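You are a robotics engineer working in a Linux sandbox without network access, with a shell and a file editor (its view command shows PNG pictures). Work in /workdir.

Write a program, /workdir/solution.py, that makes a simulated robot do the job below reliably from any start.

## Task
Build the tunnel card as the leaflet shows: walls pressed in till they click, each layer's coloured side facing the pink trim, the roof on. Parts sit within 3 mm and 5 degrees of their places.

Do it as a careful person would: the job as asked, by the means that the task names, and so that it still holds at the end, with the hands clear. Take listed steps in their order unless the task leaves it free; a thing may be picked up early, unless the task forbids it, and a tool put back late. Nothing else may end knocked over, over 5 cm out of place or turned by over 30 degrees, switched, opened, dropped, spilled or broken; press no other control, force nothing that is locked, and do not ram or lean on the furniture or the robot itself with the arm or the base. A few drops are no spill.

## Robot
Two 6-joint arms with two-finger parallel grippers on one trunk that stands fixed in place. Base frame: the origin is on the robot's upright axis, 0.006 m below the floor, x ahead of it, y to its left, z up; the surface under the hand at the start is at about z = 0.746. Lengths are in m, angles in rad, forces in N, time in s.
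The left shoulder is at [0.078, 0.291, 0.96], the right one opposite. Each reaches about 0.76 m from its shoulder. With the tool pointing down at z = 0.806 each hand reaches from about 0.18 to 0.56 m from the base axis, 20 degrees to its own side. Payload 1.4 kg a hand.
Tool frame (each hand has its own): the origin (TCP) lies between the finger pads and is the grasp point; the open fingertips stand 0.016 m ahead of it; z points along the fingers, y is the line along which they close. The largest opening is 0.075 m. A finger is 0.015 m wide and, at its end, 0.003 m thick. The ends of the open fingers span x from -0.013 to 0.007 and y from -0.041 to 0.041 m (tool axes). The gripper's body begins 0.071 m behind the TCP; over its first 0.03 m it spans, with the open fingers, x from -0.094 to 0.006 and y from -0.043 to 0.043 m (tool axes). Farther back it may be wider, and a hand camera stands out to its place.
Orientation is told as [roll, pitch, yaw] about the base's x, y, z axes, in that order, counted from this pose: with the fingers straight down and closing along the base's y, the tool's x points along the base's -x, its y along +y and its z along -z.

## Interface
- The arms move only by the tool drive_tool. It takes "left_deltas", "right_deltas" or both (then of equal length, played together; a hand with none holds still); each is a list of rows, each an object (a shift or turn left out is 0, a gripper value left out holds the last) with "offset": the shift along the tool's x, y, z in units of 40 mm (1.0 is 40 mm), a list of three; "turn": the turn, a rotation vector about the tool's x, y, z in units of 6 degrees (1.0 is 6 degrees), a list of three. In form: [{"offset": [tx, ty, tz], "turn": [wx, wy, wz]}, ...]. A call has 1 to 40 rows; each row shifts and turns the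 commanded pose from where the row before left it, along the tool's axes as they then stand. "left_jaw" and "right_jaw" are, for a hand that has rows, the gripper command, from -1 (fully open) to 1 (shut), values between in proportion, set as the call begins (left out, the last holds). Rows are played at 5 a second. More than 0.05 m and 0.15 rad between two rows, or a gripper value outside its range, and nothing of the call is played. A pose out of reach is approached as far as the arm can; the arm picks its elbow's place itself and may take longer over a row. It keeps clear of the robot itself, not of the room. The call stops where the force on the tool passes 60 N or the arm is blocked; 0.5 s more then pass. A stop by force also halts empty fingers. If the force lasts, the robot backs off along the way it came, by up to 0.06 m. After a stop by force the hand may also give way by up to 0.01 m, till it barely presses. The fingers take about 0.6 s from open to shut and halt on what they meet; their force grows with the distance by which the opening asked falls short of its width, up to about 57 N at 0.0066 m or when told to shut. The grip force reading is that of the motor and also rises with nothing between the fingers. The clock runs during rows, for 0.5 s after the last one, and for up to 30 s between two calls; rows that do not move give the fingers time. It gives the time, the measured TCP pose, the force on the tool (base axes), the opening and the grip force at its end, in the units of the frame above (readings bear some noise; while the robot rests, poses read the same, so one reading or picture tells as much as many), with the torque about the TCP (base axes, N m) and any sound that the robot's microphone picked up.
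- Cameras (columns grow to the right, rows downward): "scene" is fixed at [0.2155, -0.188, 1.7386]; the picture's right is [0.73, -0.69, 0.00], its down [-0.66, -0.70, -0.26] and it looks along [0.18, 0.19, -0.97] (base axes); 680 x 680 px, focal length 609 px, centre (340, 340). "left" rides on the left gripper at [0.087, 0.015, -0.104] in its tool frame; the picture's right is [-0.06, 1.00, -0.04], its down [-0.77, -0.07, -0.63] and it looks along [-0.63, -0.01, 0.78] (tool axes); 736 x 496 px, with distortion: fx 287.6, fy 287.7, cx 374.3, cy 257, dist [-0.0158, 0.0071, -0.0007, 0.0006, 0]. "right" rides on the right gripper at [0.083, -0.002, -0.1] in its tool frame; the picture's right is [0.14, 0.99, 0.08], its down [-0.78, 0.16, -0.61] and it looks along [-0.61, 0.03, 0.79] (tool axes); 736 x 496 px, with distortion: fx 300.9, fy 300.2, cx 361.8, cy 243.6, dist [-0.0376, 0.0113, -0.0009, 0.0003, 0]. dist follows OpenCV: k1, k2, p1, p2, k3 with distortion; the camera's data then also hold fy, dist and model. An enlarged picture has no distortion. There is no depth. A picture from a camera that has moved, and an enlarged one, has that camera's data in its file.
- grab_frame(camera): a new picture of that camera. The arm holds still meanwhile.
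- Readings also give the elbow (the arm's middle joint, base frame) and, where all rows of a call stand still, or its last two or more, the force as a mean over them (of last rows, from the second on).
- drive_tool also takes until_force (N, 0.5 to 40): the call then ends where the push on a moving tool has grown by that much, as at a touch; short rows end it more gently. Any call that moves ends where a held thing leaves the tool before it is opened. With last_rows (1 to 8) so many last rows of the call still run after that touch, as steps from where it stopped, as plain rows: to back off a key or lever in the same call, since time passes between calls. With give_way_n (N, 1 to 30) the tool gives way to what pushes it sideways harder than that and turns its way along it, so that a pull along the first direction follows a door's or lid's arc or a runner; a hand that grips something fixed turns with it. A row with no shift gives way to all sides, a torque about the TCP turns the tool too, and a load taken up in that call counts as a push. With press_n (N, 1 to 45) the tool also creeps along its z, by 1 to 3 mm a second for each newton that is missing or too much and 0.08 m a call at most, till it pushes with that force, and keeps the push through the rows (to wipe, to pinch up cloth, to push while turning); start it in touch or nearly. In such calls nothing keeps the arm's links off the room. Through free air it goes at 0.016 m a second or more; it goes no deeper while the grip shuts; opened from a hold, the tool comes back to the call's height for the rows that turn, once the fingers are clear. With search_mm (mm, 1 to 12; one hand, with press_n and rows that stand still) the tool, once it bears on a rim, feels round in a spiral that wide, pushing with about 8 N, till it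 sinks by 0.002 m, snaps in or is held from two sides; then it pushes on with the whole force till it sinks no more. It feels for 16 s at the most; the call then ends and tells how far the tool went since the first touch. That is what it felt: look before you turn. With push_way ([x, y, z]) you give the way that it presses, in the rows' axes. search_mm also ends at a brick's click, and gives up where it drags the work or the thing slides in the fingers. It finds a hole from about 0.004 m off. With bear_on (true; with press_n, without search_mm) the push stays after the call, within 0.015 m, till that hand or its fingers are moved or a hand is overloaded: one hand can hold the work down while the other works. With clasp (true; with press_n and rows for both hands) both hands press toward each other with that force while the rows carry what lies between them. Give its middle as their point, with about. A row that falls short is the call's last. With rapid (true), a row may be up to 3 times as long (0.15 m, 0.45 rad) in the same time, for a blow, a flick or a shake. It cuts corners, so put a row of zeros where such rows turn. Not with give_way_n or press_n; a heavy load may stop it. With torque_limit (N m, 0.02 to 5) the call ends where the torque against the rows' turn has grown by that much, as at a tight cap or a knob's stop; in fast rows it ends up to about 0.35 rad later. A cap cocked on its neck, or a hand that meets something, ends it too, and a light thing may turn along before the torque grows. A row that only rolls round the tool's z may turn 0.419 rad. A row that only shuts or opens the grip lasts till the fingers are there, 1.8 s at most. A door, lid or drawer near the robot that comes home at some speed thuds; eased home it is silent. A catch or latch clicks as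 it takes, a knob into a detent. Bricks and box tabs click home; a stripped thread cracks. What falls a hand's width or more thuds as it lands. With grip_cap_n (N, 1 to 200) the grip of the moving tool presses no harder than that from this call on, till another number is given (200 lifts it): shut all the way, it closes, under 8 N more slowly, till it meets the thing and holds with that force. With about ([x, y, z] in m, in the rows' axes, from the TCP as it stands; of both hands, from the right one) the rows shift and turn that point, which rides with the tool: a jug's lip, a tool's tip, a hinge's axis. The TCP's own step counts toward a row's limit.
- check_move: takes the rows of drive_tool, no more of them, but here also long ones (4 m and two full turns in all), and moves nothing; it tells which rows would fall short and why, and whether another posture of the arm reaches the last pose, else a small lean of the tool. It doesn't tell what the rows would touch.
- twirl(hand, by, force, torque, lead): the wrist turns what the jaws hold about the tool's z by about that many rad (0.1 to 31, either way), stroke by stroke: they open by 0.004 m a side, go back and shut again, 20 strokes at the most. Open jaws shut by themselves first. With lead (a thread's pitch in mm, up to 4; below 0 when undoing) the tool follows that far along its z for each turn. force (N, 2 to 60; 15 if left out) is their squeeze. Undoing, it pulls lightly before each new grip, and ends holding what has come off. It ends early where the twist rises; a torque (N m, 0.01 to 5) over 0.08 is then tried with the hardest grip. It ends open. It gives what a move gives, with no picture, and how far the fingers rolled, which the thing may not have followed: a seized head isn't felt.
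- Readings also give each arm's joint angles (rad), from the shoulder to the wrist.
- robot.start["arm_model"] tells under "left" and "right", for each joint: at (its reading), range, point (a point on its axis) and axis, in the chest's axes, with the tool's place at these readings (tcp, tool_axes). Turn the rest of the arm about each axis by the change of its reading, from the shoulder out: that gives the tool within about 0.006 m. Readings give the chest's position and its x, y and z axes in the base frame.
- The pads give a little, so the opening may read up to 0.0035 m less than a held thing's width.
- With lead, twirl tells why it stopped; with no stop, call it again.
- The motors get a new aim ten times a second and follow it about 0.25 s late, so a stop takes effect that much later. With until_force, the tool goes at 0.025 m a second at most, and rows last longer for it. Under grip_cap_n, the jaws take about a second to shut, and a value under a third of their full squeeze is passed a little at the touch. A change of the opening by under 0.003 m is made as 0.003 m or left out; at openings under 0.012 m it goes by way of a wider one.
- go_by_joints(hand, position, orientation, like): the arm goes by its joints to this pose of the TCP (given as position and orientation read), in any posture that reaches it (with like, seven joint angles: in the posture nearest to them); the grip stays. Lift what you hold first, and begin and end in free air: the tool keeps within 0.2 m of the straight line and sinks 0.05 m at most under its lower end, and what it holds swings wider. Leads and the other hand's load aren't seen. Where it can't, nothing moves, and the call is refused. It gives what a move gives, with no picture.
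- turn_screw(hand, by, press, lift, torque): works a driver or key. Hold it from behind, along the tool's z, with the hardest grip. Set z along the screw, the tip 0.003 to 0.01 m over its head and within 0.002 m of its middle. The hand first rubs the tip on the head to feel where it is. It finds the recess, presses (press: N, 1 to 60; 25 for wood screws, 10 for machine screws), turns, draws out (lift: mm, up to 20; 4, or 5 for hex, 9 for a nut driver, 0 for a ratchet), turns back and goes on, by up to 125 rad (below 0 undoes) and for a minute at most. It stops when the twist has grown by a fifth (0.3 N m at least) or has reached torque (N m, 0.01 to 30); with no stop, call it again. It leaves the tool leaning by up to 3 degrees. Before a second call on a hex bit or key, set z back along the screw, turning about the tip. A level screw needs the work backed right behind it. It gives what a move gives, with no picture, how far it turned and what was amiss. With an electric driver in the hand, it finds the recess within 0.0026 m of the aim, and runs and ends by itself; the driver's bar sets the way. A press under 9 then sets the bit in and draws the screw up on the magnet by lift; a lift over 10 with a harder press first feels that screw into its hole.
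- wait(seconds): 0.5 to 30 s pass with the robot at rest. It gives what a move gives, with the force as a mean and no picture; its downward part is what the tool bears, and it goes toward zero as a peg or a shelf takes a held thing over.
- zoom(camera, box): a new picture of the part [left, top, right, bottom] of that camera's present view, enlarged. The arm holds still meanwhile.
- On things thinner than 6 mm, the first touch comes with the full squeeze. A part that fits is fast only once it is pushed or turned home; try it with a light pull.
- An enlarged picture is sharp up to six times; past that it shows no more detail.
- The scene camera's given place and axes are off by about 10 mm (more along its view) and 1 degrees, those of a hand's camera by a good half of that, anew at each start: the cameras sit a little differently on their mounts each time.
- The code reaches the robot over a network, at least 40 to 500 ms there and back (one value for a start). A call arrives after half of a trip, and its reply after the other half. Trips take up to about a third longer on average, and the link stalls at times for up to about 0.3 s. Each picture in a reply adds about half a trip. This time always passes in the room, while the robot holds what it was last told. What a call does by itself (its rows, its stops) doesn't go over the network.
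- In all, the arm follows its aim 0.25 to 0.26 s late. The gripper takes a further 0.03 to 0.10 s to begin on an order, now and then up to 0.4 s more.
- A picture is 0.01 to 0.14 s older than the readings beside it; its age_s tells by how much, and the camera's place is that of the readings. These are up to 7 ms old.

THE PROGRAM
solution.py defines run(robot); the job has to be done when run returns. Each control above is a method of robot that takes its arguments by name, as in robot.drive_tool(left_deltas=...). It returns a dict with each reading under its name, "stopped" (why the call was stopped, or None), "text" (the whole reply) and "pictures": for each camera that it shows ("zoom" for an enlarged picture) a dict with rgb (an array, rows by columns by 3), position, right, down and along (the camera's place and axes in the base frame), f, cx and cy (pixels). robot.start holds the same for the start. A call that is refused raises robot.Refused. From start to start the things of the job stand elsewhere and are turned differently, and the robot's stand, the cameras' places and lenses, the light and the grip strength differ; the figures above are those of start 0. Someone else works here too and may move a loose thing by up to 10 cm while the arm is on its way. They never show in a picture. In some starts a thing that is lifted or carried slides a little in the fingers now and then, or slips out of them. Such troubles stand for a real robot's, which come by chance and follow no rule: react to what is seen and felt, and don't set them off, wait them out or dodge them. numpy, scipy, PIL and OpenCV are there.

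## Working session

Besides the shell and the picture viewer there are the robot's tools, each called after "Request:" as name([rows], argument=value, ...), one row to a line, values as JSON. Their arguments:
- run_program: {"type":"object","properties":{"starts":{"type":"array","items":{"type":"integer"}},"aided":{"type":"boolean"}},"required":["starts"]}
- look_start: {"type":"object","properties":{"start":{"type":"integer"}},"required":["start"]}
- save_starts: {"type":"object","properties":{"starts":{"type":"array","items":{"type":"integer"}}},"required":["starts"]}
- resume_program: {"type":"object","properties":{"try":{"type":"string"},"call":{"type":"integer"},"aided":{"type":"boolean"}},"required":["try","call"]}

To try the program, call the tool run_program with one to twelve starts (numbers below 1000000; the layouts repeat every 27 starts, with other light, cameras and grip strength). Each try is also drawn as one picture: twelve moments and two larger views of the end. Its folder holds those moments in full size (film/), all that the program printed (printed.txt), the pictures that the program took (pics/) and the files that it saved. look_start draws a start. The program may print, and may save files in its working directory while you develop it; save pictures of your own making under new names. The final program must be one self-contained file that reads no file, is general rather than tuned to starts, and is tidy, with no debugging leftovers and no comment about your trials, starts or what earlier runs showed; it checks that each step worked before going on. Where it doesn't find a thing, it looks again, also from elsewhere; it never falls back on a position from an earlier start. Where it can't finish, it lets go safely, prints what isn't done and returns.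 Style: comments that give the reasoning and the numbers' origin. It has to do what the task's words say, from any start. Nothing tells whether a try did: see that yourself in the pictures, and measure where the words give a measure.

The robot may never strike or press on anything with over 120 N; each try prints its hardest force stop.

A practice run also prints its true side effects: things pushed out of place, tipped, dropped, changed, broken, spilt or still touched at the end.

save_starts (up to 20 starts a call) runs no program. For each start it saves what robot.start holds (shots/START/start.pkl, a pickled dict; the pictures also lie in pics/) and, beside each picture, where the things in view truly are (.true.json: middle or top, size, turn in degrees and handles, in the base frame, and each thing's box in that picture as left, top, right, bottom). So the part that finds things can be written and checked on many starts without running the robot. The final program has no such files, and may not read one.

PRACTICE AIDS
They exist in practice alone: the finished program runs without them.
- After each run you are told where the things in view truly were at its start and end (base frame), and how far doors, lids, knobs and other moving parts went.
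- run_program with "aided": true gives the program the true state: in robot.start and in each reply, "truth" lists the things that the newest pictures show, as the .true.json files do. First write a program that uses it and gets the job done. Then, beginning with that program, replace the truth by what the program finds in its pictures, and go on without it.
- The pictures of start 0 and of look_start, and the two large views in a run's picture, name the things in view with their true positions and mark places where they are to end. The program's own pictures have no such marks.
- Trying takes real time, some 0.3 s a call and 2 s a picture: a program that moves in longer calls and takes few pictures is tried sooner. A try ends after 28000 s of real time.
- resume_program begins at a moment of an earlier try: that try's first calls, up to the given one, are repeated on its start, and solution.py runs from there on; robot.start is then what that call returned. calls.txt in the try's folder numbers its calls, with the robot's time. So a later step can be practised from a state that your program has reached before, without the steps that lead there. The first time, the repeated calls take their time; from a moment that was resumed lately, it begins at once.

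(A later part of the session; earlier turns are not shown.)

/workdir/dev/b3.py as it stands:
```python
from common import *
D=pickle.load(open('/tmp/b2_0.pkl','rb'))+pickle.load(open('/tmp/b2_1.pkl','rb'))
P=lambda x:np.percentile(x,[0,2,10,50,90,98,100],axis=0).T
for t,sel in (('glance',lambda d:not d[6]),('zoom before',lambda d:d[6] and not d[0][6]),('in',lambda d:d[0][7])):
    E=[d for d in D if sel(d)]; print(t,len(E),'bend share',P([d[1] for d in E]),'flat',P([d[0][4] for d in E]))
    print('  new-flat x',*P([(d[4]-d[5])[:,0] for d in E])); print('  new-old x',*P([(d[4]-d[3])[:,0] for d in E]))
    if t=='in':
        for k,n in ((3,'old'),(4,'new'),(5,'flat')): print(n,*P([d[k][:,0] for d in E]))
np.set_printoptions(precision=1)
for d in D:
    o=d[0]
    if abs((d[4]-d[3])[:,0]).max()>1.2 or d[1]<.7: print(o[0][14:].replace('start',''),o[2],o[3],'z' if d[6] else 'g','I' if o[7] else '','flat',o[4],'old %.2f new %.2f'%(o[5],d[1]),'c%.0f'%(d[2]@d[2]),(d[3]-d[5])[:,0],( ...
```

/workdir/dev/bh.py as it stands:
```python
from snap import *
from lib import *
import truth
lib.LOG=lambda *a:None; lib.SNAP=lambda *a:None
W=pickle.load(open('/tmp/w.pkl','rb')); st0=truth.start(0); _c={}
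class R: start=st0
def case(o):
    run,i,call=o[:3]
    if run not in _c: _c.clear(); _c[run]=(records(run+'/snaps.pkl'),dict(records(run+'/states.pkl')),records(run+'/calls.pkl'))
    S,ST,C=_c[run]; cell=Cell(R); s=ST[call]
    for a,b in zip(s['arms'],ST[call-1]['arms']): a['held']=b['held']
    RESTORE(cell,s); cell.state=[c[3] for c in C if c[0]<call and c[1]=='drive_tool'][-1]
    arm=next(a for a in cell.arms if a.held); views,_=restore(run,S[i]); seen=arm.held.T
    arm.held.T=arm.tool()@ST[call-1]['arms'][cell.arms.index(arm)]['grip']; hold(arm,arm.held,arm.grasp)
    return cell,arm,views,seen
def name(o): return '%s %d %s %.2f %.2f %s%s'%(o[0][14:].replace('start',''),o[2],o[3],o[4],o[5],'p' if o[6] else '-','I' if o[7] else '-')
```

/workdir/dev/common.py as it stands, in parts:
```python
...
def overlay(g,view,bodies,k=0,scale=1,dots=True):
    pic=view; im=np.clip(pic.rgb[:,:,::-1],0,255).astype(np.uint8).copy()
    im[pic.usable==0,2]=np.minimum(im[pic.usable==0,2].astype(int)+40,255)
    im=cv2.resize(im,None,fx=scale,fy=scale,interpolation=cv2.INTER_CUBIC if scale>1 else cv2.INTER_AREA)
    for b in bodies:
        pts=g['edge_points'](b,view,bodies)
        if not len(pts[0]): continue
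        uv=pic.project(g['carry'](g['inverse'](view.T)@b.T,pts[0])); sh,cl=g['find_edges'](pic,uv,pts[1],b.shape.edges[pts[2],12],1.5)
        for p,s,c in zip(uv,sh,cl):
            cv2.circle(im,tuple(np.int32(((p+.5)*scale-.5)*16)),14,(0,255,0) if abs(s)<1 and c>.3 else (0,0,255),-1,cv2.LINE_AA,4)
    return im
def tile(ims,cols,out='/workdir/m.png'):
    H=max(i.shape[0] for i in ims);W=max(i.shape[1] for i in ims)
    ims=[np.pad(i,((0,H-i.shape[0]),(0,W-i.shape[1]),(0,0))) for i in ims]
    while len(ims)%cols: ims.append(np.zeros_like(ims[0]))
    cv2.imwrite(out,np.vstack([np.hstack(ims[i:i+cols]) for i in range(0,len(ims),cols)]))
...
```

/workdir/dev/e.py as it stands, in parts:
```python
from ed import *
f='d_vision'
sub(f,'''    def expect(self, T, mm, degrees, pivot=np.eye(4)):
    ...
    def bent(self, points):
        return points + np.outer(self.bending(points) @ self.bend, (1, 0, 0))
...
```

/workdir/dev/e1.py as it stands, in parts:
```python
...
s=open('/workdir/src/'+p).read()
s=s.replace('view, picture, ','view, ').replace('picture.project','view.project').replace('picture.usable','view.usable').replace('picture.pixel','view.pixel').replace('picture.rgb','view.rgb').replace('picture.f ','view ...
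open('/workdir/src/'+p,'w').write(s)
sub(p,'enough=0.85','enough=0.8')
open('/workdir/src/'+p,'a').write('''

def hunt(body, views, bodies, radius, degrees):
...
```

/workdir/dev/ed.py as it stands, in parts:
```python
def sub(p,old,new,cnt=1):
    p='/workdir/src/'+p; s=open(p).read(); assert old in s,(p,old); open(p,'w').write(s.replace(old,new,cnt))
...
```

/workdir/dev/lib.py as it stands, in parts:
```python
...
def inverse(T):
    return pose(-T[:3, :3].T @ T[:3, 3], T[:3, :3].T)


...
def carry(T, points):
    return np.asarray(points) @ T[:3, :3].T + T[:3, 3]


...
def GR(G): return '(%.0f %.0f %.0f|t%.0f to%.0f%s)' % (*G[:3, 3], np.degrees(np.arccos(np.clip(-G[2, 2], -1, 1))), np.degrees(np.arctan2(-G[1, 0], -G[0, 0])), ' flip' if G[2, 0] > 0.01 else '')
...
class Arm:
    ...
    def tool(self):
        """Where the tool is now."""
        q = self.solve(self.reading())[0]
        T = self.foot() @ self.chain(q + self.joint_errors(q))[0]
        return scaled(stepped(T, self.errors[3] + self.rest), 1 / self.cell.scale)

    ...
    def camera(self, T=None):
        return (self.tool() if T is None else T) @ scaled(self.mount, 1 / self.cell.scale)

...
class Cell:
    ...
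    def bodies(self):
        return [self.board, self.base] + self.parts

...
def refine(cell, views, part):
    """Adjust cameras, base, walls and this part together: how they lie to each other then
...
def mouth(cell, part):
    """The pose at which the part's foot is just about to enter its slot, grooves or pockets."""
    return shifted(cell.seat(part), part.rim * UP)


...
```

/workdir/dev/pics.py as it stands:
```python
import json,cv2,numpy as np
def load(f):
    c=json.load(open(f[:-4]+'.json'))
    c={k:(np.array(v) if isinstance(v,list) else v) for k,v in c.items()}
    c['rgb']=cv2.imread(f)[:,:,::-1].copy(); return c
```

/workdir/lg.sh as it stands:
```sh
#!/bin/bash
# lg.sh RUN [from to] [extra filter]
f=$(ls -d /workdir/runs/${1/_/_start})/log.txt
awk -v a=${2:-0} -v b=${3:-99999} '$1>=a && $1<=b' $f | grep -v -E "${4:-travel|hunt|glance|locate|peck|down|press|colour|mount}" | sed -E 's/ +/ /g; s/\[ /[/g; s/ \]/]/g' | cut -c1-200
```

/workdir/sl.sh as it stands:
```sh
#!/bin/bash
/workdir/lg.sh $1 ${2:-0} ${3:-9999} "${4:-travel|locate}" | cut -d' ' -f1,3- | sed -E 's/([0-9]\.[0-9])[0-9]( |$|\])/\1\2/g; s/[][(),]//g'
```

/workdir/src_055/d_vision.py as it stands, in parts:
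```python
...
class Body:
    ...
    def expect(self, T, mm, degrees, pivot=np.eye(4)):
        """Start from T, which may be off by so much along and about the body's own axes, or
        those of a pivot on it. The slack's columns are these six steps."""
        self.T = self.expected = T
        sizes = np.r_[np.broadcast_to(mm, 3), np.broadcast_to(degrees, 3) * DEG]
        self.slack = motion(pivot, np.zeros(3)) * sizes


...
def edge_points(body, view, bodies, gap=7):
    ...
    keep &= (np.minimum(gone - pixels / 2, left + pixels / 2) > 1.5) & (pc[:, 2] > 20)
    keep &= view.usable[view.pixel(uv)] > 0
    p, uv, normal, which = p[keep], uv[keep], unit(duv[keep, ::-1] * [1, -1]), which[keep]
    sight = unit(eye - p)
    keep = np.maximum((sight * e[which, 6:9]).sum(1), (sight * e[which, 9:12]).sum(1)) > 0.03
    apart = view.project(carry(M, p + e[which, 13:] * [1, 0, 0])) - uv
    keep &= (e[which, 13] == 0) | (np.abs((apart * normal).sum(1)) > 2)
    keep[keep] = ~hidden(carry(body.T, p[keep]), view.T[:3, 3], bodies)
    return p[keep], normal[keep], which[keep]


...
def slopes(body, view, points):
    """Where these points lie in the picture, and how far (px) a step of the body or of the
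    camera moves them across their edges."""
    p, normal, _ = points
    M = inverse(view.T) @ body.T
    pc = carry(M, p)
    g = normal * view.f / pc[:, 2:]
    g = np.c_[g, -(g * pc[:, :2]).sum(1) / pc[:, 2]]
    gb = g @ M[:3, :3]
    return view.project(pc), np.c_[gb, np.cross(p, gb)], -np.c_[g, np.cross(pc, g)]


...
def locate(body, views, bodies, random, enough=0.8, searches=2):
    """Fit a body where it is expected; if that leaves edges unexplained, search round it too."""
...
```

```bash
cd /workdir/dev && sed -i "s/^f='d_vision'/f='d_vision.py'/" e.py && python3 e.py && cat > b4.py <<'E'
from bh import *
def hanging(pinch):
    sizes = {(1,0):1,(0,1):2.5,(2,0):2,(1,1):2,(0,2):2,(3,0):1,(2,1):1.5,(1,2):1.5,(0,3):1}
    return lambda y, z: [s*((y-pinch[1])/70)**i*((z-pinch[2])/70)**j for (i,j),s in sizes.items()]
p=np.array([(0,60.5,0),(0,-60.5,0)])
def one(o):
    cell,arm,views,seen=case(o); part=arm.held; flat=arm.tool()@arm.grip; t=time.time(); sc=[]
    lib.LOG=lambda *a:sc.append(a[2])
    part.expect(flat,(4,.5,4),(.5,2,.5),inverse(arm.grip),hanging(inverse(arm.grip)[:3,3]))
    f0=locate(part,views,cell.bodies(),cell.random,0.88,6); f=refine(cell,views,part)
    M=inverse(mouth(cell,part)); near=int(carry(inverse(flat), arm.camera()[:3, 3])[1] < 0); k=[near,1-near]
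    return (o,f,part.bend,(carry(M@seen,p)-p)[k],(carry(M@part.T,part.bent(p))-p)[k],(carry(M@flat,p)-p)[k],'zoom' in views[0].src,sc[0],time.time()-t)
if __name__=='__main__': pickle.dump([one(o) for o in W[int(sys.argv[1])*285:][:285]],open('/tmp/b2_%s.pkl'%sys.argv[1],'wb'))
E
(OMP_NUM_THREADS=1 python3 b4.py 0 & sleep 2; OMP_NUM_THREADS=1 python3 b4.py 1; wait); python3 b3.py
```

```text
glance 173 bend share [0.49 0.58 0.76 0.85 0.91 0.93 0.95] flat [0.49 0.51 0.75 0.84 0.91 0.93 0.94]
  new-flat x [-5.39 -4.32 -0.86 -0.04  0.87  2.03  3.57] [-5.14 -3.25 -1.32 -0.21  0.66  1.57  5.92]
  new-old x [-14.95  -5.26  -0.75  -0.1    0.48   1.41   4.81] [-4.02 -1.71 -0.93 -0.21  0.46  1.88  9.68]
zoom before 239 bend share [0.39 0.59 0.8  0.91 0.95 0.97 0.97] flat [0.39 0.43 0.75 0.9  0.95 0.97 0.98]
  new-flat x [-5.09 -4.04 -2.31 -0.14  0.7   2.63  4.72] [-11.94  -6.3   -1.45  -0.15   0.45   2.31   3.26]
  new-old x [-15.34  -1.72  -0.53  -0.07   0.54   1.08   7.07] [-7.67 -1.76 -0.68 -0.06  0.53  1.28  8.44]
in 164 bend share [0.6  0.72 0.83 0.91 0.95 0.97 0.97] flat [0.44 0.68 0.84 0.91 0.95 0.96 0.97]
  new-flat x [-4.86 -2.73 -1.22  0.    1.13  2.39  4.74] [-6.26 -2.83 -1.23 -0.01  0.89  2.53  4.5 ]
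  new-old x [-1.48 -1.03 -0.43 -0.03  0.53  0.97  1.6 ] [-3.05 -0.95 -0.67 -0.08  0.5   1.01  2.03]
old [-1.05 -0.81 -0.58 -0.02  0.62  0.95  2.17] [-1.59 -0.95 -0.59 -0.    0.63  0.85  1.16]
new [-2.04 -1.45 -0.83 -0.01  0.74  1.17  1.74] [-3.91 -1.43 -0.91 -0.02  0.84  1.31  2.52]
flat [-4.34 -2.12 -1.35 -0.13  1.51  2.57  4.86] [-3.31 -2.34 -1.3  -0.05  1.61  3.    3.92]
055_101 165 tea g  flat 0.84 old 0.76 new 0.83 c0 [0.3 0.2] [-0.9  0.2] [84 73 63 80 64 84 82]
055_101 200 pin z  flat 0.9 old 0.90 new 0.87 c1 [0.1 0.2] [0.6 1.6] [86 88]
055_101 212 pin z  flat 0.35 old 0.28 new 0.41 c3 [ 0.7 -0.9] [-4.9 -4.7] [17 34 40 38 34 32 32]
055_102 155 pur z  flat 0.89 old 0.88 new 0.76 c1 [0.9 0.8] [ 0.9 -0.6] [60 71 77 72 77 73 76]
055_103 295 pin g  flat 0.86 old 0.79 new 0.82 c1 [0.9 1.1] [ 0.3 -0.2] [84 82 76 76 76 70 73]
055_103 313 pin z  flat 0.43 old 0.34 new 0.46 c9 [1.  0.2] [13.9 10. ] [32 37 46 45 43 41 46]
055_103 317 pin z  flat 0.8 old 0.77 new 0.84 c6 [3.2 1.9] [4.7 2.4] [37 76 82 75 69 84 64]
055_103 334 pin z I flat 0.71 old 0.74 new 0.84 c4 [3.4 2.5] [4.7 4.5] [50 74 77 77 79 80 80]
055_103 351 cre g  flat 0.64 old 0.55 new 0.80 c1 [-0.4 -0.6] [-3.3 -2.1] [70 78 76 77 80 79 81]
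055_89 214 pur z I flat 0.94 old 0.94 new 0.80 c2 [0.7 0.3] [1.1 1.9] [85 68 93]
055_89 300 cre g  flat 0.51 old 0.49 new 0.86 c4 [ 8.6 -2.1] [-5.4 -2.8] [57 81 64 67 82 66 53]
055_89 321 cre z  flat 0.4 old 0.53 new 0.69 c5 [14.5 -1.2] [-5.4 -1.8] [50 71 81 77 69 65 84]
055_89 325 cre z  flat 0.41 old 0.47 new 0.84 c8 [10.2 -3.1] [-5.1 -1.5] [53 68 89]
055_89 331 cre g  flat 0.51 old 0.59 new 0.89 c5 [10.4 -3.4] [-4.4 -2.9] [55 85 77 70 68 74 72]
055_89 334 cre z  flat 0.43 old 0.44 new 0.86 c9 [-0.2 -3.1] [-3.7 -1.3] [58 89]
055_89 340 cre g  flat 0.49 old 0.55 new 0.85 c4 [ 0.1 -1.5] [-4.8 -3.2] [58 73 77 82 79 81 62]
055_89 345 cre z  flat 0.56 old 0.55 new 0.62 c4 [ 3.5 -1.4] [-4.  -2.5] [55 64 75 76 64 71 69]
055_89 351 cre g  flat 0.51 old 0.49 new 0.88 c4 [ 0.6 -3.9] [-5. -2.] [53 67 85 72 61 83 58]
055_89 353 cre z  flat 0.45 old 0.48 new 0.80 c7 [10.1 -3.1] [-3.9 -1.8] [54 64 74 81 73 75 71]
055_89 359 cre g  flat 0.5 old 0.56 new 0.80 c4 [10.8 -3.8] [-4.2 -1.1] [64 74 61 56 56 54 85]
055_89 361 cre z  flat 0.45 old 0.52 new 0.78 c5 [10.9 -3.9] [-4.  -0.9] [52 64 60 55 60 59 76]
055_90 154 pur g  flat 0.75 old 0.67 new 0.51 c0 [0.  0.1] [-0. -0.] [69 52 67 66 50 50 75]
055_90 157 pur z  flat 0.85 old 0.79 new 0.47 c1 [0.2 0.5] [ 0.1 -0.9] [77 51 75 51 74 60 72]
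055_90 166 pur z I flat 0.92 old 0.92 new 0.69 c2 [0.1 0.2] [ 0.9 -0.8] [63 78 88]
055_90 196 tea g  flat 0.76 old 0.67 new 0.64 c0 [-0.5 -0.6] [-0.6 -0.8] [63 53 53 48 48 53 53]
055_90 237 pin g  flat 0.74 old 0.67 new 0.73 c1 [0.6 0.7] [ 0.9 -3.3] [72 71 72 70 70 72 72]
055_92 147 pur z  flat 0.38 old 0.32 new 0.33 c1 [-2.4 -1.5] [ 0.3 -0.7] [29 27 33 30 34 31 30]
055_92 151 pur z  flat 0.81 old 0.74 new 0.91 c1 [-1.3 -1.9] [-1.3 -3.6] [79 84 88]
055_92 167 pur z  flat 0.4 old 0.33 new 0.39 c6 [ 2.5 12.2] [-0.2  8.9] [23 24 39 29 32 37 37]
055_92 216 tea z I flat 0.92 old 0.92 new 0.89 c2 [0.8 1.2] [1.8 3.1] [86 88]
055_97 190 pur g  flat 0.75 old 0.70 new 0.54 c0 [ 0.  -0.4] [-0.6 -0. ] [49 50 52 55 48 66 74]
055_97 193 pur z  flat 0.77 old 0.75 new 0.67 c3 [3.  2.4] [2.7 1.9] [62 75 75 66 63 66 72]
055_97 203 pur z I flat 0.72 old 0.72 new 0.71 c6 [3.8 2.2] [ 2.3 -0.6] [41 68 67 70 72 73 72]
055_97 274 pin g  flat 0.74 old 0.76 new 0.83 c1 [2.1 2. ] [3.4 3.8] [80 83 82 83 84 80 83]
055_99 237 tea z  flat 0.4 old 0.83 new 0.58 c10 [-3.8 -4.8] [-2.9 -3.7] [34 41 44 59 50 47 49]
055_99 290 pin z  flat 0.43 old 0.40 new 0.38 c1 [-0.6  0.5] [-2.  -1.5] [32 26 39 38 39 39 34]
047_54 188 tea g  flat 0.84 old 0.76 new 0.83 c0 [-0.5 -0.4] [-0.9 -1.7] [84 76 86 85 81 84 85]
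047_62 147 pur z  flat 0.87 old 0.79 new 0.51 c1 [-0.5 -1.6] [-0.2 -1.6] [74 80 76 86 82 87 82]
047_66 255 cre g  flat 0.87 old 0.79 new 0.70 c3 [-0.4 -0.3] [ 3.6 -0.8] [68 57 70 64 64 64 59]
047_68 246 tea g  flat 0.82 old 0.74 new 0.76 c0 [ 0.2 -0. ] [ 0.  -1.6] [76 51 53 52 73 53 54]
047_68 262 tea z  flat 0.53 old 0.70 new 0.60 c4 [-3.4 -5.2] [-2.6  3.3] [47 45 55 58 60 43 48]
047_68 324 pin z  flat 0.34 old 0.30 new 0.39 c5 [-6.9  5.4] [10.5 -0.1] [31 37 38 36 35 30 37]
047_68 344 pin z  flat 0.42 old 0.33 new 0.48 c3 [3.1 1.2] [2.5 1.6] [24 39 44 45 47 41 48]
047_70 98 ora g  flat 0.84 old 0.77 new 0.81 c1 [0.5 0.5] [-1.1  1.3] [84 79 82 88]
047_70 264 pin g  flat 0.74 old 0.66 new 0.79 c1 [0.4 0.9] [2.  1.7] [75 79 75 79 77 79 75]
047_74 296 pin g  flat 0.84 old 0.90 new 0.88 c0 [0.6 0.8] [2.  0.9] [87 86 87 87 87 87 87]
047_76 177 pur g  flat 0.76 old 0.68 new 0.80 c1 [-0.2  0.2] [-0.2 -1.4] [76 80 74 74 73 78 73]
047_76 209 pur z  flat 0.88 old 0.88 new 0.70 c1 [-0.1 -0.4] [ 0.4 -0.5] [69 61 89]
039_23 126 ora g  flat 0.79 old 0.70 new 0.72 c1 [-0.5 -0.3] [-0.6  1.9] [79 69 74 70 68 70 69]
039_23 164 pur g  flat 0.83 old 0.75 new 0.84 c0 [0.1 0.5] [ 0.5 -1.4] [83 55 82 82 77 76 83]
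039_23 211 tea z I flat 0.44 old 0.67 new 0.60 c12 [-2.2 -3. ] [-0.6 -2.1] [32 51 44 48 48 50 47]
039_24 159 pur g  flat 0.52 old 0.49 new 0.49 c8 [-5.1 -3.8] [-0.3  5.9] [47 49 30 37 50 50 47]
039_24 161 pur z  flat 0.48 old 0.43 new 0.39 c6 [-5.2 -4.3] [ -2.3 -11.9] [25 19 47 17 29 34 46]
039_24 167 pur g  flat 0.73 old 0.72 new 0.79 c3 [-2.2 -3.4] [-3.3 -5.1] [64 76 48 63 61 73 77]
039_24 170 pur z  flat 0.64 old 0.64 new 0.71 c7 [-10.3  -4.4] [-3.2 -5.5] [42 71 54 74 64 60 79]
039_24 186 pur z  flat 0.66 old 0.70 new 0.86 c7 [-8.7 -5.5] [-4.1 -7.5] [37 61 89]
039_24 201 pur z  flat 0.64 old 0.55 new 0.86 c11 [-2.3 -5.2] [-3.3 -6.9] [35 47 62 62 80 76 67]
039_24 210 pur z  flat 0.66 old 0.85 new 0.51 c5 [-2.5 -4.6] [-3.7 -7.3] [50 74 54 69 52 54 53]
039_24 226 pur z  flat 0.6 old 0.53 new 0.82 c5 [-3.1 -4.3] [-3.  -5.7] [47 88]
039_24 232 pur g  flat 0.75 old 0.70 new 0.59 c2 [-2.3 -4. ] [-3.  -5.1] [61 74 75 62 76 79 61]
039_24 235 pur z  flat 0.62 old 0.67 new 0.91 c7 [-2.5 -3.5] [-3.4 -6.4] [48 89]
039_24 252 pur z I flat 0.63 old 0.71 new 0.89 c7 [-2.2 -3.2] [-3.2 -6.3] [47 84 77 85 40 70 77]
039_25 118 ora g  flat 0.84 old 0.76 new 0.80 c1 [0.  0.5] [ 0.1 -1.1] [77 54 78 78 78 60 78]
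039_25 132 ora z  flat 0.86 old 0.86 new 0.71 c1 [0.3 0.6] [-0.4 -1.1] [72 86 78 61 79 84 81]
039_25 271 cre g  flat 0.82 old 0.74 new 0.58 c1 [0.8 0.2] [ 2.  -0.6] [83 82 76 79 65 82 76]
039_40 206 pin z  flat 0.29 old 0.43 new 0.43 c12 [12.   4.5] [11.7  4.5] [31 30 37 44 40 40 36]
039_41 170 pur g  flat 0.82 old 0.79 new 0.85 c1 [ 0.1 -0.9] [-0.1 -2.4] [85 68 87 82 82 87 85]
039_42 100 ora g  flat 0.78 old 0.74 new 0.81 c1 [0.2 0.7] [-0.9 -1.4] [83 84 83 83 83 84 83]
039_46 279 cre z  flat 0.28 old 0.35 new 0.38 c24 [ 1.  -0.9] [21.6 13.1] [22 29 27 32 33 36 34]
```

```bash
cd /workdir/dev && cat > e.py <<'E'
from ed import *
f='d_vision.py'
sub(f,"    return body.bent(p[keep]), normal[keep], which[keep]","    return p[keep], normal[keep], which[keep]")
sub(f,"    p, normal, _ = points\n","    p, normal = body.bent(points[0]), points[1]\n")
sub(f,"np.float32((bends - body.bend) @ body.bending(p).T)","np.float32(bends @ body.bending(p).T)")
E
python3 e.py; (OMP_NUM_THREADS=1 python3 b4.py 0 & sleep 2; OMP_NUM_THREADS=1 python3 b4.py 1; wait); python3 b3.py
```

```text
glance 173 bend share [0.55 0.74 0.8  0.86 0.91 0.93 0.95] flat [0.49 0.51 0.75 0.84 0.91 0.93 0.94]
  new-flat x [-5.17 -4.77 -0.69  0.06  0.81  1.88  3.22] [-5.74 -4.11 -1.05 -0.03  0.67  1.87  6.17]
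  new-old x [-15.74  -5.34  -0.24   0.01   0.25   1.21   2.41] [-1.87 -1.38 -0.51 -0.08  0.28  1.44  9.94]
zoom before 239 bend share [0.59 0.78 0.86 0.91 0.96 0.97 0.98] flat [0.39 0.43 0.75 0.9  0.95 0.97 0.98]
  new-flat x [-4.76 -4.22 -2.25 -0.03  0.61  2.76  4.28] [-12.76  -7.14  -1.47  -0.15   0.51   2.21   3.19]
  new-old x [-14.73  -2.37  -0.19  -0.01   0.15   1.14   7.21] [-8.49 -2.64 -0.33 -0.08  0.16  1.29  8.18]
in 164 bend share [0.63 0.82 0.87 0.92 0.95 0.97 0.97] flat [0.44 0.68 0.84 0.91 0.95 0.96 0.97]
  new-flat x [-4.76 -2.57 -1.02  0.15  1.13  2.54  3.67] [-7.31 -2.75 -1.05  0.03  0.88  2.16  3.04]
  new-old x [-1.83 -0.55 -0.2   0.02  0.16  0.41  1.71] [-4.1  -0.63 -0.26 -0.06  0.18  0.61  1.43]
old [-1.05 -0.76 -0.58 -0.02  0.62  0.95  2.19] [-1.58 -0.94 -0.59 -0.01  0.63  0.84  1.15]
new [-1.45 -0.8  -0.53 -0.05  0.55  0.78  1.81] [-3.88 -0.94 -0.54 -0.02  0.46  0.69  1.35]
flat [-4.35 -2.12 -1.35 -0.14  1.51  2.57  4.86] [-3.35 -2.34 -1.3  -0.05  1.62  3.02  3.93]
055_101 212 pin z  flat 0.35 old 0.28 new 0.44 c7 [ 0.7 -0.9] [-6.4 -3.1] [18 36 33 35 36 33 44]
055_102 155 pur z  flat 0.89 old 0.88 new 0.84 c0 [0.9 0.8] [ 0.8 -0.6] [83 84 78 82 82 78 82]
055_103 313 pin z  flat 0.43 old 0.34 new 0.48 c4 [1.  0.2] [6.2 4.6] [33 39 47 39 43 49 41]
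055_103 351 cre g  flat 0.64 old 0.55 new 0.79 c1 [-0.4 -0.6] [-3.6 -1.8] [68 80 80 80 80 80 80]
055_89 300 cre g  flat 0.51 old 0.49 new 0.86 c4 [ 8.6 -2.1] [-4.7 -1.6] [64 80 86 80 87 80 80]
055_89 321 cre z  flat 0.4 old 0.53 new 0.86 c8 [14.5 -1.2] [-5.  -1.2] [49 87 87 87 87 70 87]
055_89 325 cre z  flat 0.41 old 0.47 new 0.88 c8 [10.2 -3.1] [-4.5 -1.5] [60 87 87 87 87 87 87]
055_89 331 cre g  flat 0.51 old 0.59 new 0.89 c5 [10.4 -3.4] [-5.1 -2.2] [58 87 87 87 80 87 82]
055_89 334 cre z  flat 0.43 old 0.44 new 0.87 c8 [-0.2 -3.1] [-4.3 -1.2] [60 86 86 86 86 86 86]
055_89 340 cre g  flat 0.49 old 0.55 new 0.85 c5 [ 0.1 -1.5] [-5.2 -2.9] [64 86 81 84 79 80 81]
055_89 345 cre z  flat 0.56 old 0.55 new 0.78 c7 [ 3.5 -1.4] [-4.5 -2.1] [60 78 78 78 77 80 78]
055_89 351 cre g  flat 0.51 old 0.49 new 0.87 c4 [ 0.6 -3.9] [-4.9 -2.2] [62 81 81 87 87 81 61]
055_89 353 cre z  flat 0.45 old 0.48 new 0.82 c8 [10.1 -3.1] [-4.1 -1.9] [56 81 81 81 81 81 81]
055_89 359 cre g  flat 0.5 old 0.56 new 0.80 c3 [10.8 -3.8] [-4.9 -5.1] [58 74 79 79 79 78 79]
055_89 361 cre z  flat 0.45 old 0.52 new 0.82 c7 [10.9 -3.9] [-3.7 -1. ] [58 74 76 77 76 75 75]
055_92 147 pur z  flat 0.38 old 0.32 new 0.41 c23 [-2.4 -1.5] [ 0.2 10.7] [31 33 29 33 32 30 39]
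055_92 151 pur z  flat 0.81 old 0.74 new 0.91 c2 [-1.3 -1.9] [-1.6 -3.9] [90]
055_92 167 pur z  flat 0.4 old 0.33 new 0.40 c5 [ 2.5 12.2] [0.4 9. ] [23 30 33 38 40 38 36]
055_97 193 pur z  flat 0.77 old 0.75 new 0.75 c4 [3.  2.4] [2.9 0.2] [63 76 71 74 73 76 73]
055_97 203 pur z I flat 0.72 old 0.72 new 0.75 c5 [3.8 2.2] [ 2.9 -0.5] [43 70 71 69 71 69 70]
055_97 274 pin g  flat 0.74 old 0.76 new 0.84 c1 [2.1 2. ] [3.2 3.2] [83 85 83 83 84 85 84]
055_99 237 tea z  flat 0.4 old 0.83 new 0.64 c9 [-3.8 -4.8] [-2.6 -0.5] [37 54 54 57 61 54 54]
055_99 290 pin z  flat 0.43 old 0.40 new 0.41 c3 [-0.6  0.5] [-1.6 -1.9] [36 39 39 39 40 40 41]
047_54 169 pur z I flat 0.84 old 0.75 new 0.81 c2 [2.2 0.1] [ 0.4 -0.2] [71 80 80 80 80 79 80]
047_68 262 tea z  flat 0.53 old 0.70 new 0.60 c7 [-3.4 -5.2] [-2.7  3. ] [45 57 55 61 59 61 61]
047_68 310 pin g  flat 0.78 old 0.70 new 0.80 c1 [0.2 0.3] [2.2 1. ] [80 80 80 80 80 80 80]
047_68 324 pin z  flat 0.34 old 0.30 new 0.39 c4 [-6.9  5.4] [ 9.5 -0.4] [32 36 37 34 39 32 37]
047_68 344 pin z  flat 0.42 old 0.33 new 0.47 c4 [3.1 1.2] [2.  1.4] [24 44 43 43 46 42 47]
047_70 264 pin g  flat 0.74 old 0.66 new 0.78 c1 [0.4 0.9] [2.4 2.5] [80 80 80 80 80 80 77]
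047_70 267 pin z  flat 0.81 old 0.75 new 0.90 c2 [1.  1.5] [2.3 2.2] [80 80 83 83 83 90]
047_74 296 pin g  flat 0.84 old 0.90 new 0.87 c0 [0.6 0.8] [1.8 1.5] [87 87 87 87 87 87 87]
039_23 211 tea z I flat 0.44 old 0.67 new 0.63 c13 [-2.2 -3. ] [-0.5 -1.6] [32 58 47 49 49 51 50]
039_24 159 pur g  flat 0.52 old 0.49 new 0.55 c6 [-5.1 -3.8] [-2.7  6.2] [52 57 53 58 46 52 48]
039_24 161 pur z  flat 0.48 old 0.43 new 0.59 c8 [-5.2 -4.3] [ -3.  -12.8] [30 57 50 51 54 50 49]
039_24 167 pur g  flat 0.73 old 0.72 new 0.80 c4 [-2.2 -3.4] [-3.1 -5.3] [62 79 79 79 79 80 79]
039_24 170 pur z  flat 0.64 old 0.64 new 0.91 c8 [-10.3  -4.4] [-3.1 -7. ] [46 90]
039_24 186 pur z  flat 0.66 old 0.70 new 0.91 c7 [-8.7 -5.5] [-3.5 -7.1] [48 90]
039_24 201 pur z  flat 0.64 old 0.55 new 0.88 c7 [-2.3 -5.2] [-3.4 -7.2] [48 86 86 86 86 86 86]
039_24 207 pur g  flat 0.72 old 0.65 new 0.85 c3 [-2.1 -4. ] [-3.3 -5.7] [73 84 85 84 84 86 85]
039_24 210 pur z  flat 0.66 old 0.85 new 0.92 c8 [-2.5 -4.6] [-3.3 -7.5] [56 90]
039_24 226 pur z  flat 0.6 old 0.53 new 0.89 c6 [-3.1 -4.3] [-3.5 -7. ] [46 87 87 87 87 87 87]
039_24 232 pur g  flat 0.75 old 0.70 new 0.83 c3 [-2.3 -4. ] [-3.4 -5.7] [75 75 82 82 76 76 83]
039_24 235 pur z  flat 0.62 old 0.67 new 0.92 c8 [-2.5 -3.5] [-3.3 -7.2] [55 90]
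039_24 252 pur z I flat 0.63 old 0.71 new 0.89 c7 [-2.2 -3.2] [-3.6 -7.3] [54 90]
039_25 228 pin g  flat 0.78 old 0.76 new 0.81 c1 [-0.1 -0.1] [-0.2  2. ] [76 76 76 76 76 76 76]
039_37 149 pur z  flat 0.82 old 0.86 new 0.90 c0 [0.7 0.4] [ 0.5 -0.8] [85 85 85 85 85 86 86]
039_40 206 pin z  flat 0.29 old 0.43 new 0.38 c10 [12.   4.5] [11.6  4.6] [30 36 38 38 39 37 38]
039_46 279 cre z  flat 0.28 old 0.35 new 0.38 c24 [ 1.  -0.9] [21.5 12.7] [26 29 29 37 33 39 31]
```

```bash
cd /workdir/dev && sed -i "s/g\['inverse'\](view.T)@b.T,pts\[0\])/g['inverse'](view.T)@b.T,b.bent(pts[0]))/" common.py && cat > b5.py <<'E'
from b4 import *
ims=[]
for key in sys.argv[1:]:
    o=next(o for o in W if name(o).startswith(key.replace('@',' ')+' '))
    cell,arm,views,seen=case(o); part=arm.held; flat=arm.tool()@arm.grip
    part.expect(flat,(4,.5,4),(.5,2,.5),inverse(arm.grip),hanging(inverse(arm.grip)[:3,3]))
    f0=locate(part,views,cell.bodies(),cell.random,0.88,6); f=refine(cell,views,part)
    print(key,f,GR(inverse(arm.grip)),(carry(inverse(mouth(cell,part))@part.T,part.bent(p))-p).ravel())
    ims+=[overlay(g,v,[part],0,736/v.size[0]) for v in views]
tile(ims,2)
E
python3 b5.py 039_24@252 055_97@203 039_23@211; cd ..; ./sl.sh 039_24 250 275 "travel|locate|glance" | cut -c1-130; ./sl.sh 039_23 205 225 "travel|locate|glance" | cut -c1-130;  ./sl.sh 055_97 203 225 "travel|locate|glance" | cut -c1-130
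```

```text
039_24@252 0.8926387784633338 (0 -2 82|t59 to-90) [-0.55 -5.12 -2.94 -3.39 -5.03  1.71]
055_97@203 0.7512984440179614 (-0 -29 82|t66 to-90) [-1.45 -3.44 -4.99 -3.88 -3.45 -4.75]
039_23@211 0.6282049748773808 (-0 0 80|t22 to-90) [ 1.81 -1.84 -5.57  1.35 -1.86 -3.63]
252 watch purple layer 0.714 0.6 -1.5 -2.5 -0.1 -0. -0.0 slid -2.7 -0.0 -0.0 -0.0 0. -0.4 base -0.9 -0.1 0.0
252 IN purple layer 0
258 scan 0.3 0.3 0.3 0.2 0.2 0.2 0.2 0.3 0.3 0.3 0.4 0.3 0.3
260 scan 0.3 0.3 0.3 0.3 0.2 0.2 0.3 0.3 0.3 0.3 0.3 0.2 0.2
260 PLACED purple layer 0.384 1.0 0.3 49.5 -0.7 -1.8 -2.2 base -0.9 0.0 0.1
260 TROUBLE the purple layer is not in its place
205 peck -1.2 0.2 -0.2 -2.0 -0.0 -0.0 -0.0 6.5 -4.3 1.7
206 peck -2.8 0.0 0.2 -3.5 -0.0 -0.0 0.0 5.4 -3.8 1.8
207 peck -4.4 1.5 -0.8 -4.4 -0.1 -0.1 -0.0 5.8 -3.0 4.0
208 peck -6.0 1.7 -0.6 -4.7 -0.2 -0.3 0.0 5.7 -2.4 4.2
209 peck -7.6 0.8 -0.7 -6.2 -0.3 -0.3 -0.0 -0.9 0.6 1.1
211 watch teal layer 0.666 0.1 -1.2 -3.9 -1.0 -0.9 -0.0 slid -2.5 -0.6 2.1 -0.7 0. -0.3 base -0.5 -1.9 0.0
211 IN teal layer 0
217 scan 0.5 0.4 0.4 0.4 0.4 0.4 0.5 0.6 0.6 0.5 0.6 0.8 0.4
217 PLACED teal layer 0.892 0.4 1.5 83.5 -0.3 -0.5 0.9 base -0.4 -2.0 -0.0
224 LOOSEN teal layer 1.1 1.0 89.5 0.2 -0.2 -0.0
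203 watch purple layer 0.722 -0.9 -0.6 -6.9 -0.4 0.7 -0.2 slid 2.9 -0.1 0.6 -0.3 0. -0.7 base -1.3 0.3 -0.3
203 IN purple layer 0
209 scan 0.7 0.7 0.4 0.5 0.2 0.2 0.2 0.3 0.2 0.3 0.3 0.3 0.3
211 scan 0.8 0.8 0.5 0.5 0.2 0.2 0.2 0.3 0.2 0.2 0.2 0.2 0.2
211 BOW purple layer -0.376 0.641
211 PLACED purple layer 0.8 -2.4 0.0 5.1 0.8 -1.1 0.6 base -0.8 0.4 -0.1
211 TROUBLE the purple layer is not in its place
222 scan 1.0 0.9 0.4 0.5 0.1 0.2 0.2 0.3 0.2 0.4 0.5 0.4 0.5
222 BOW purple layer -0.692 0.878
222 PLACED purple layer 1 -0.1 0.0 0. -0. -0. 0.0 base -1.0 0.4 -0.1
```

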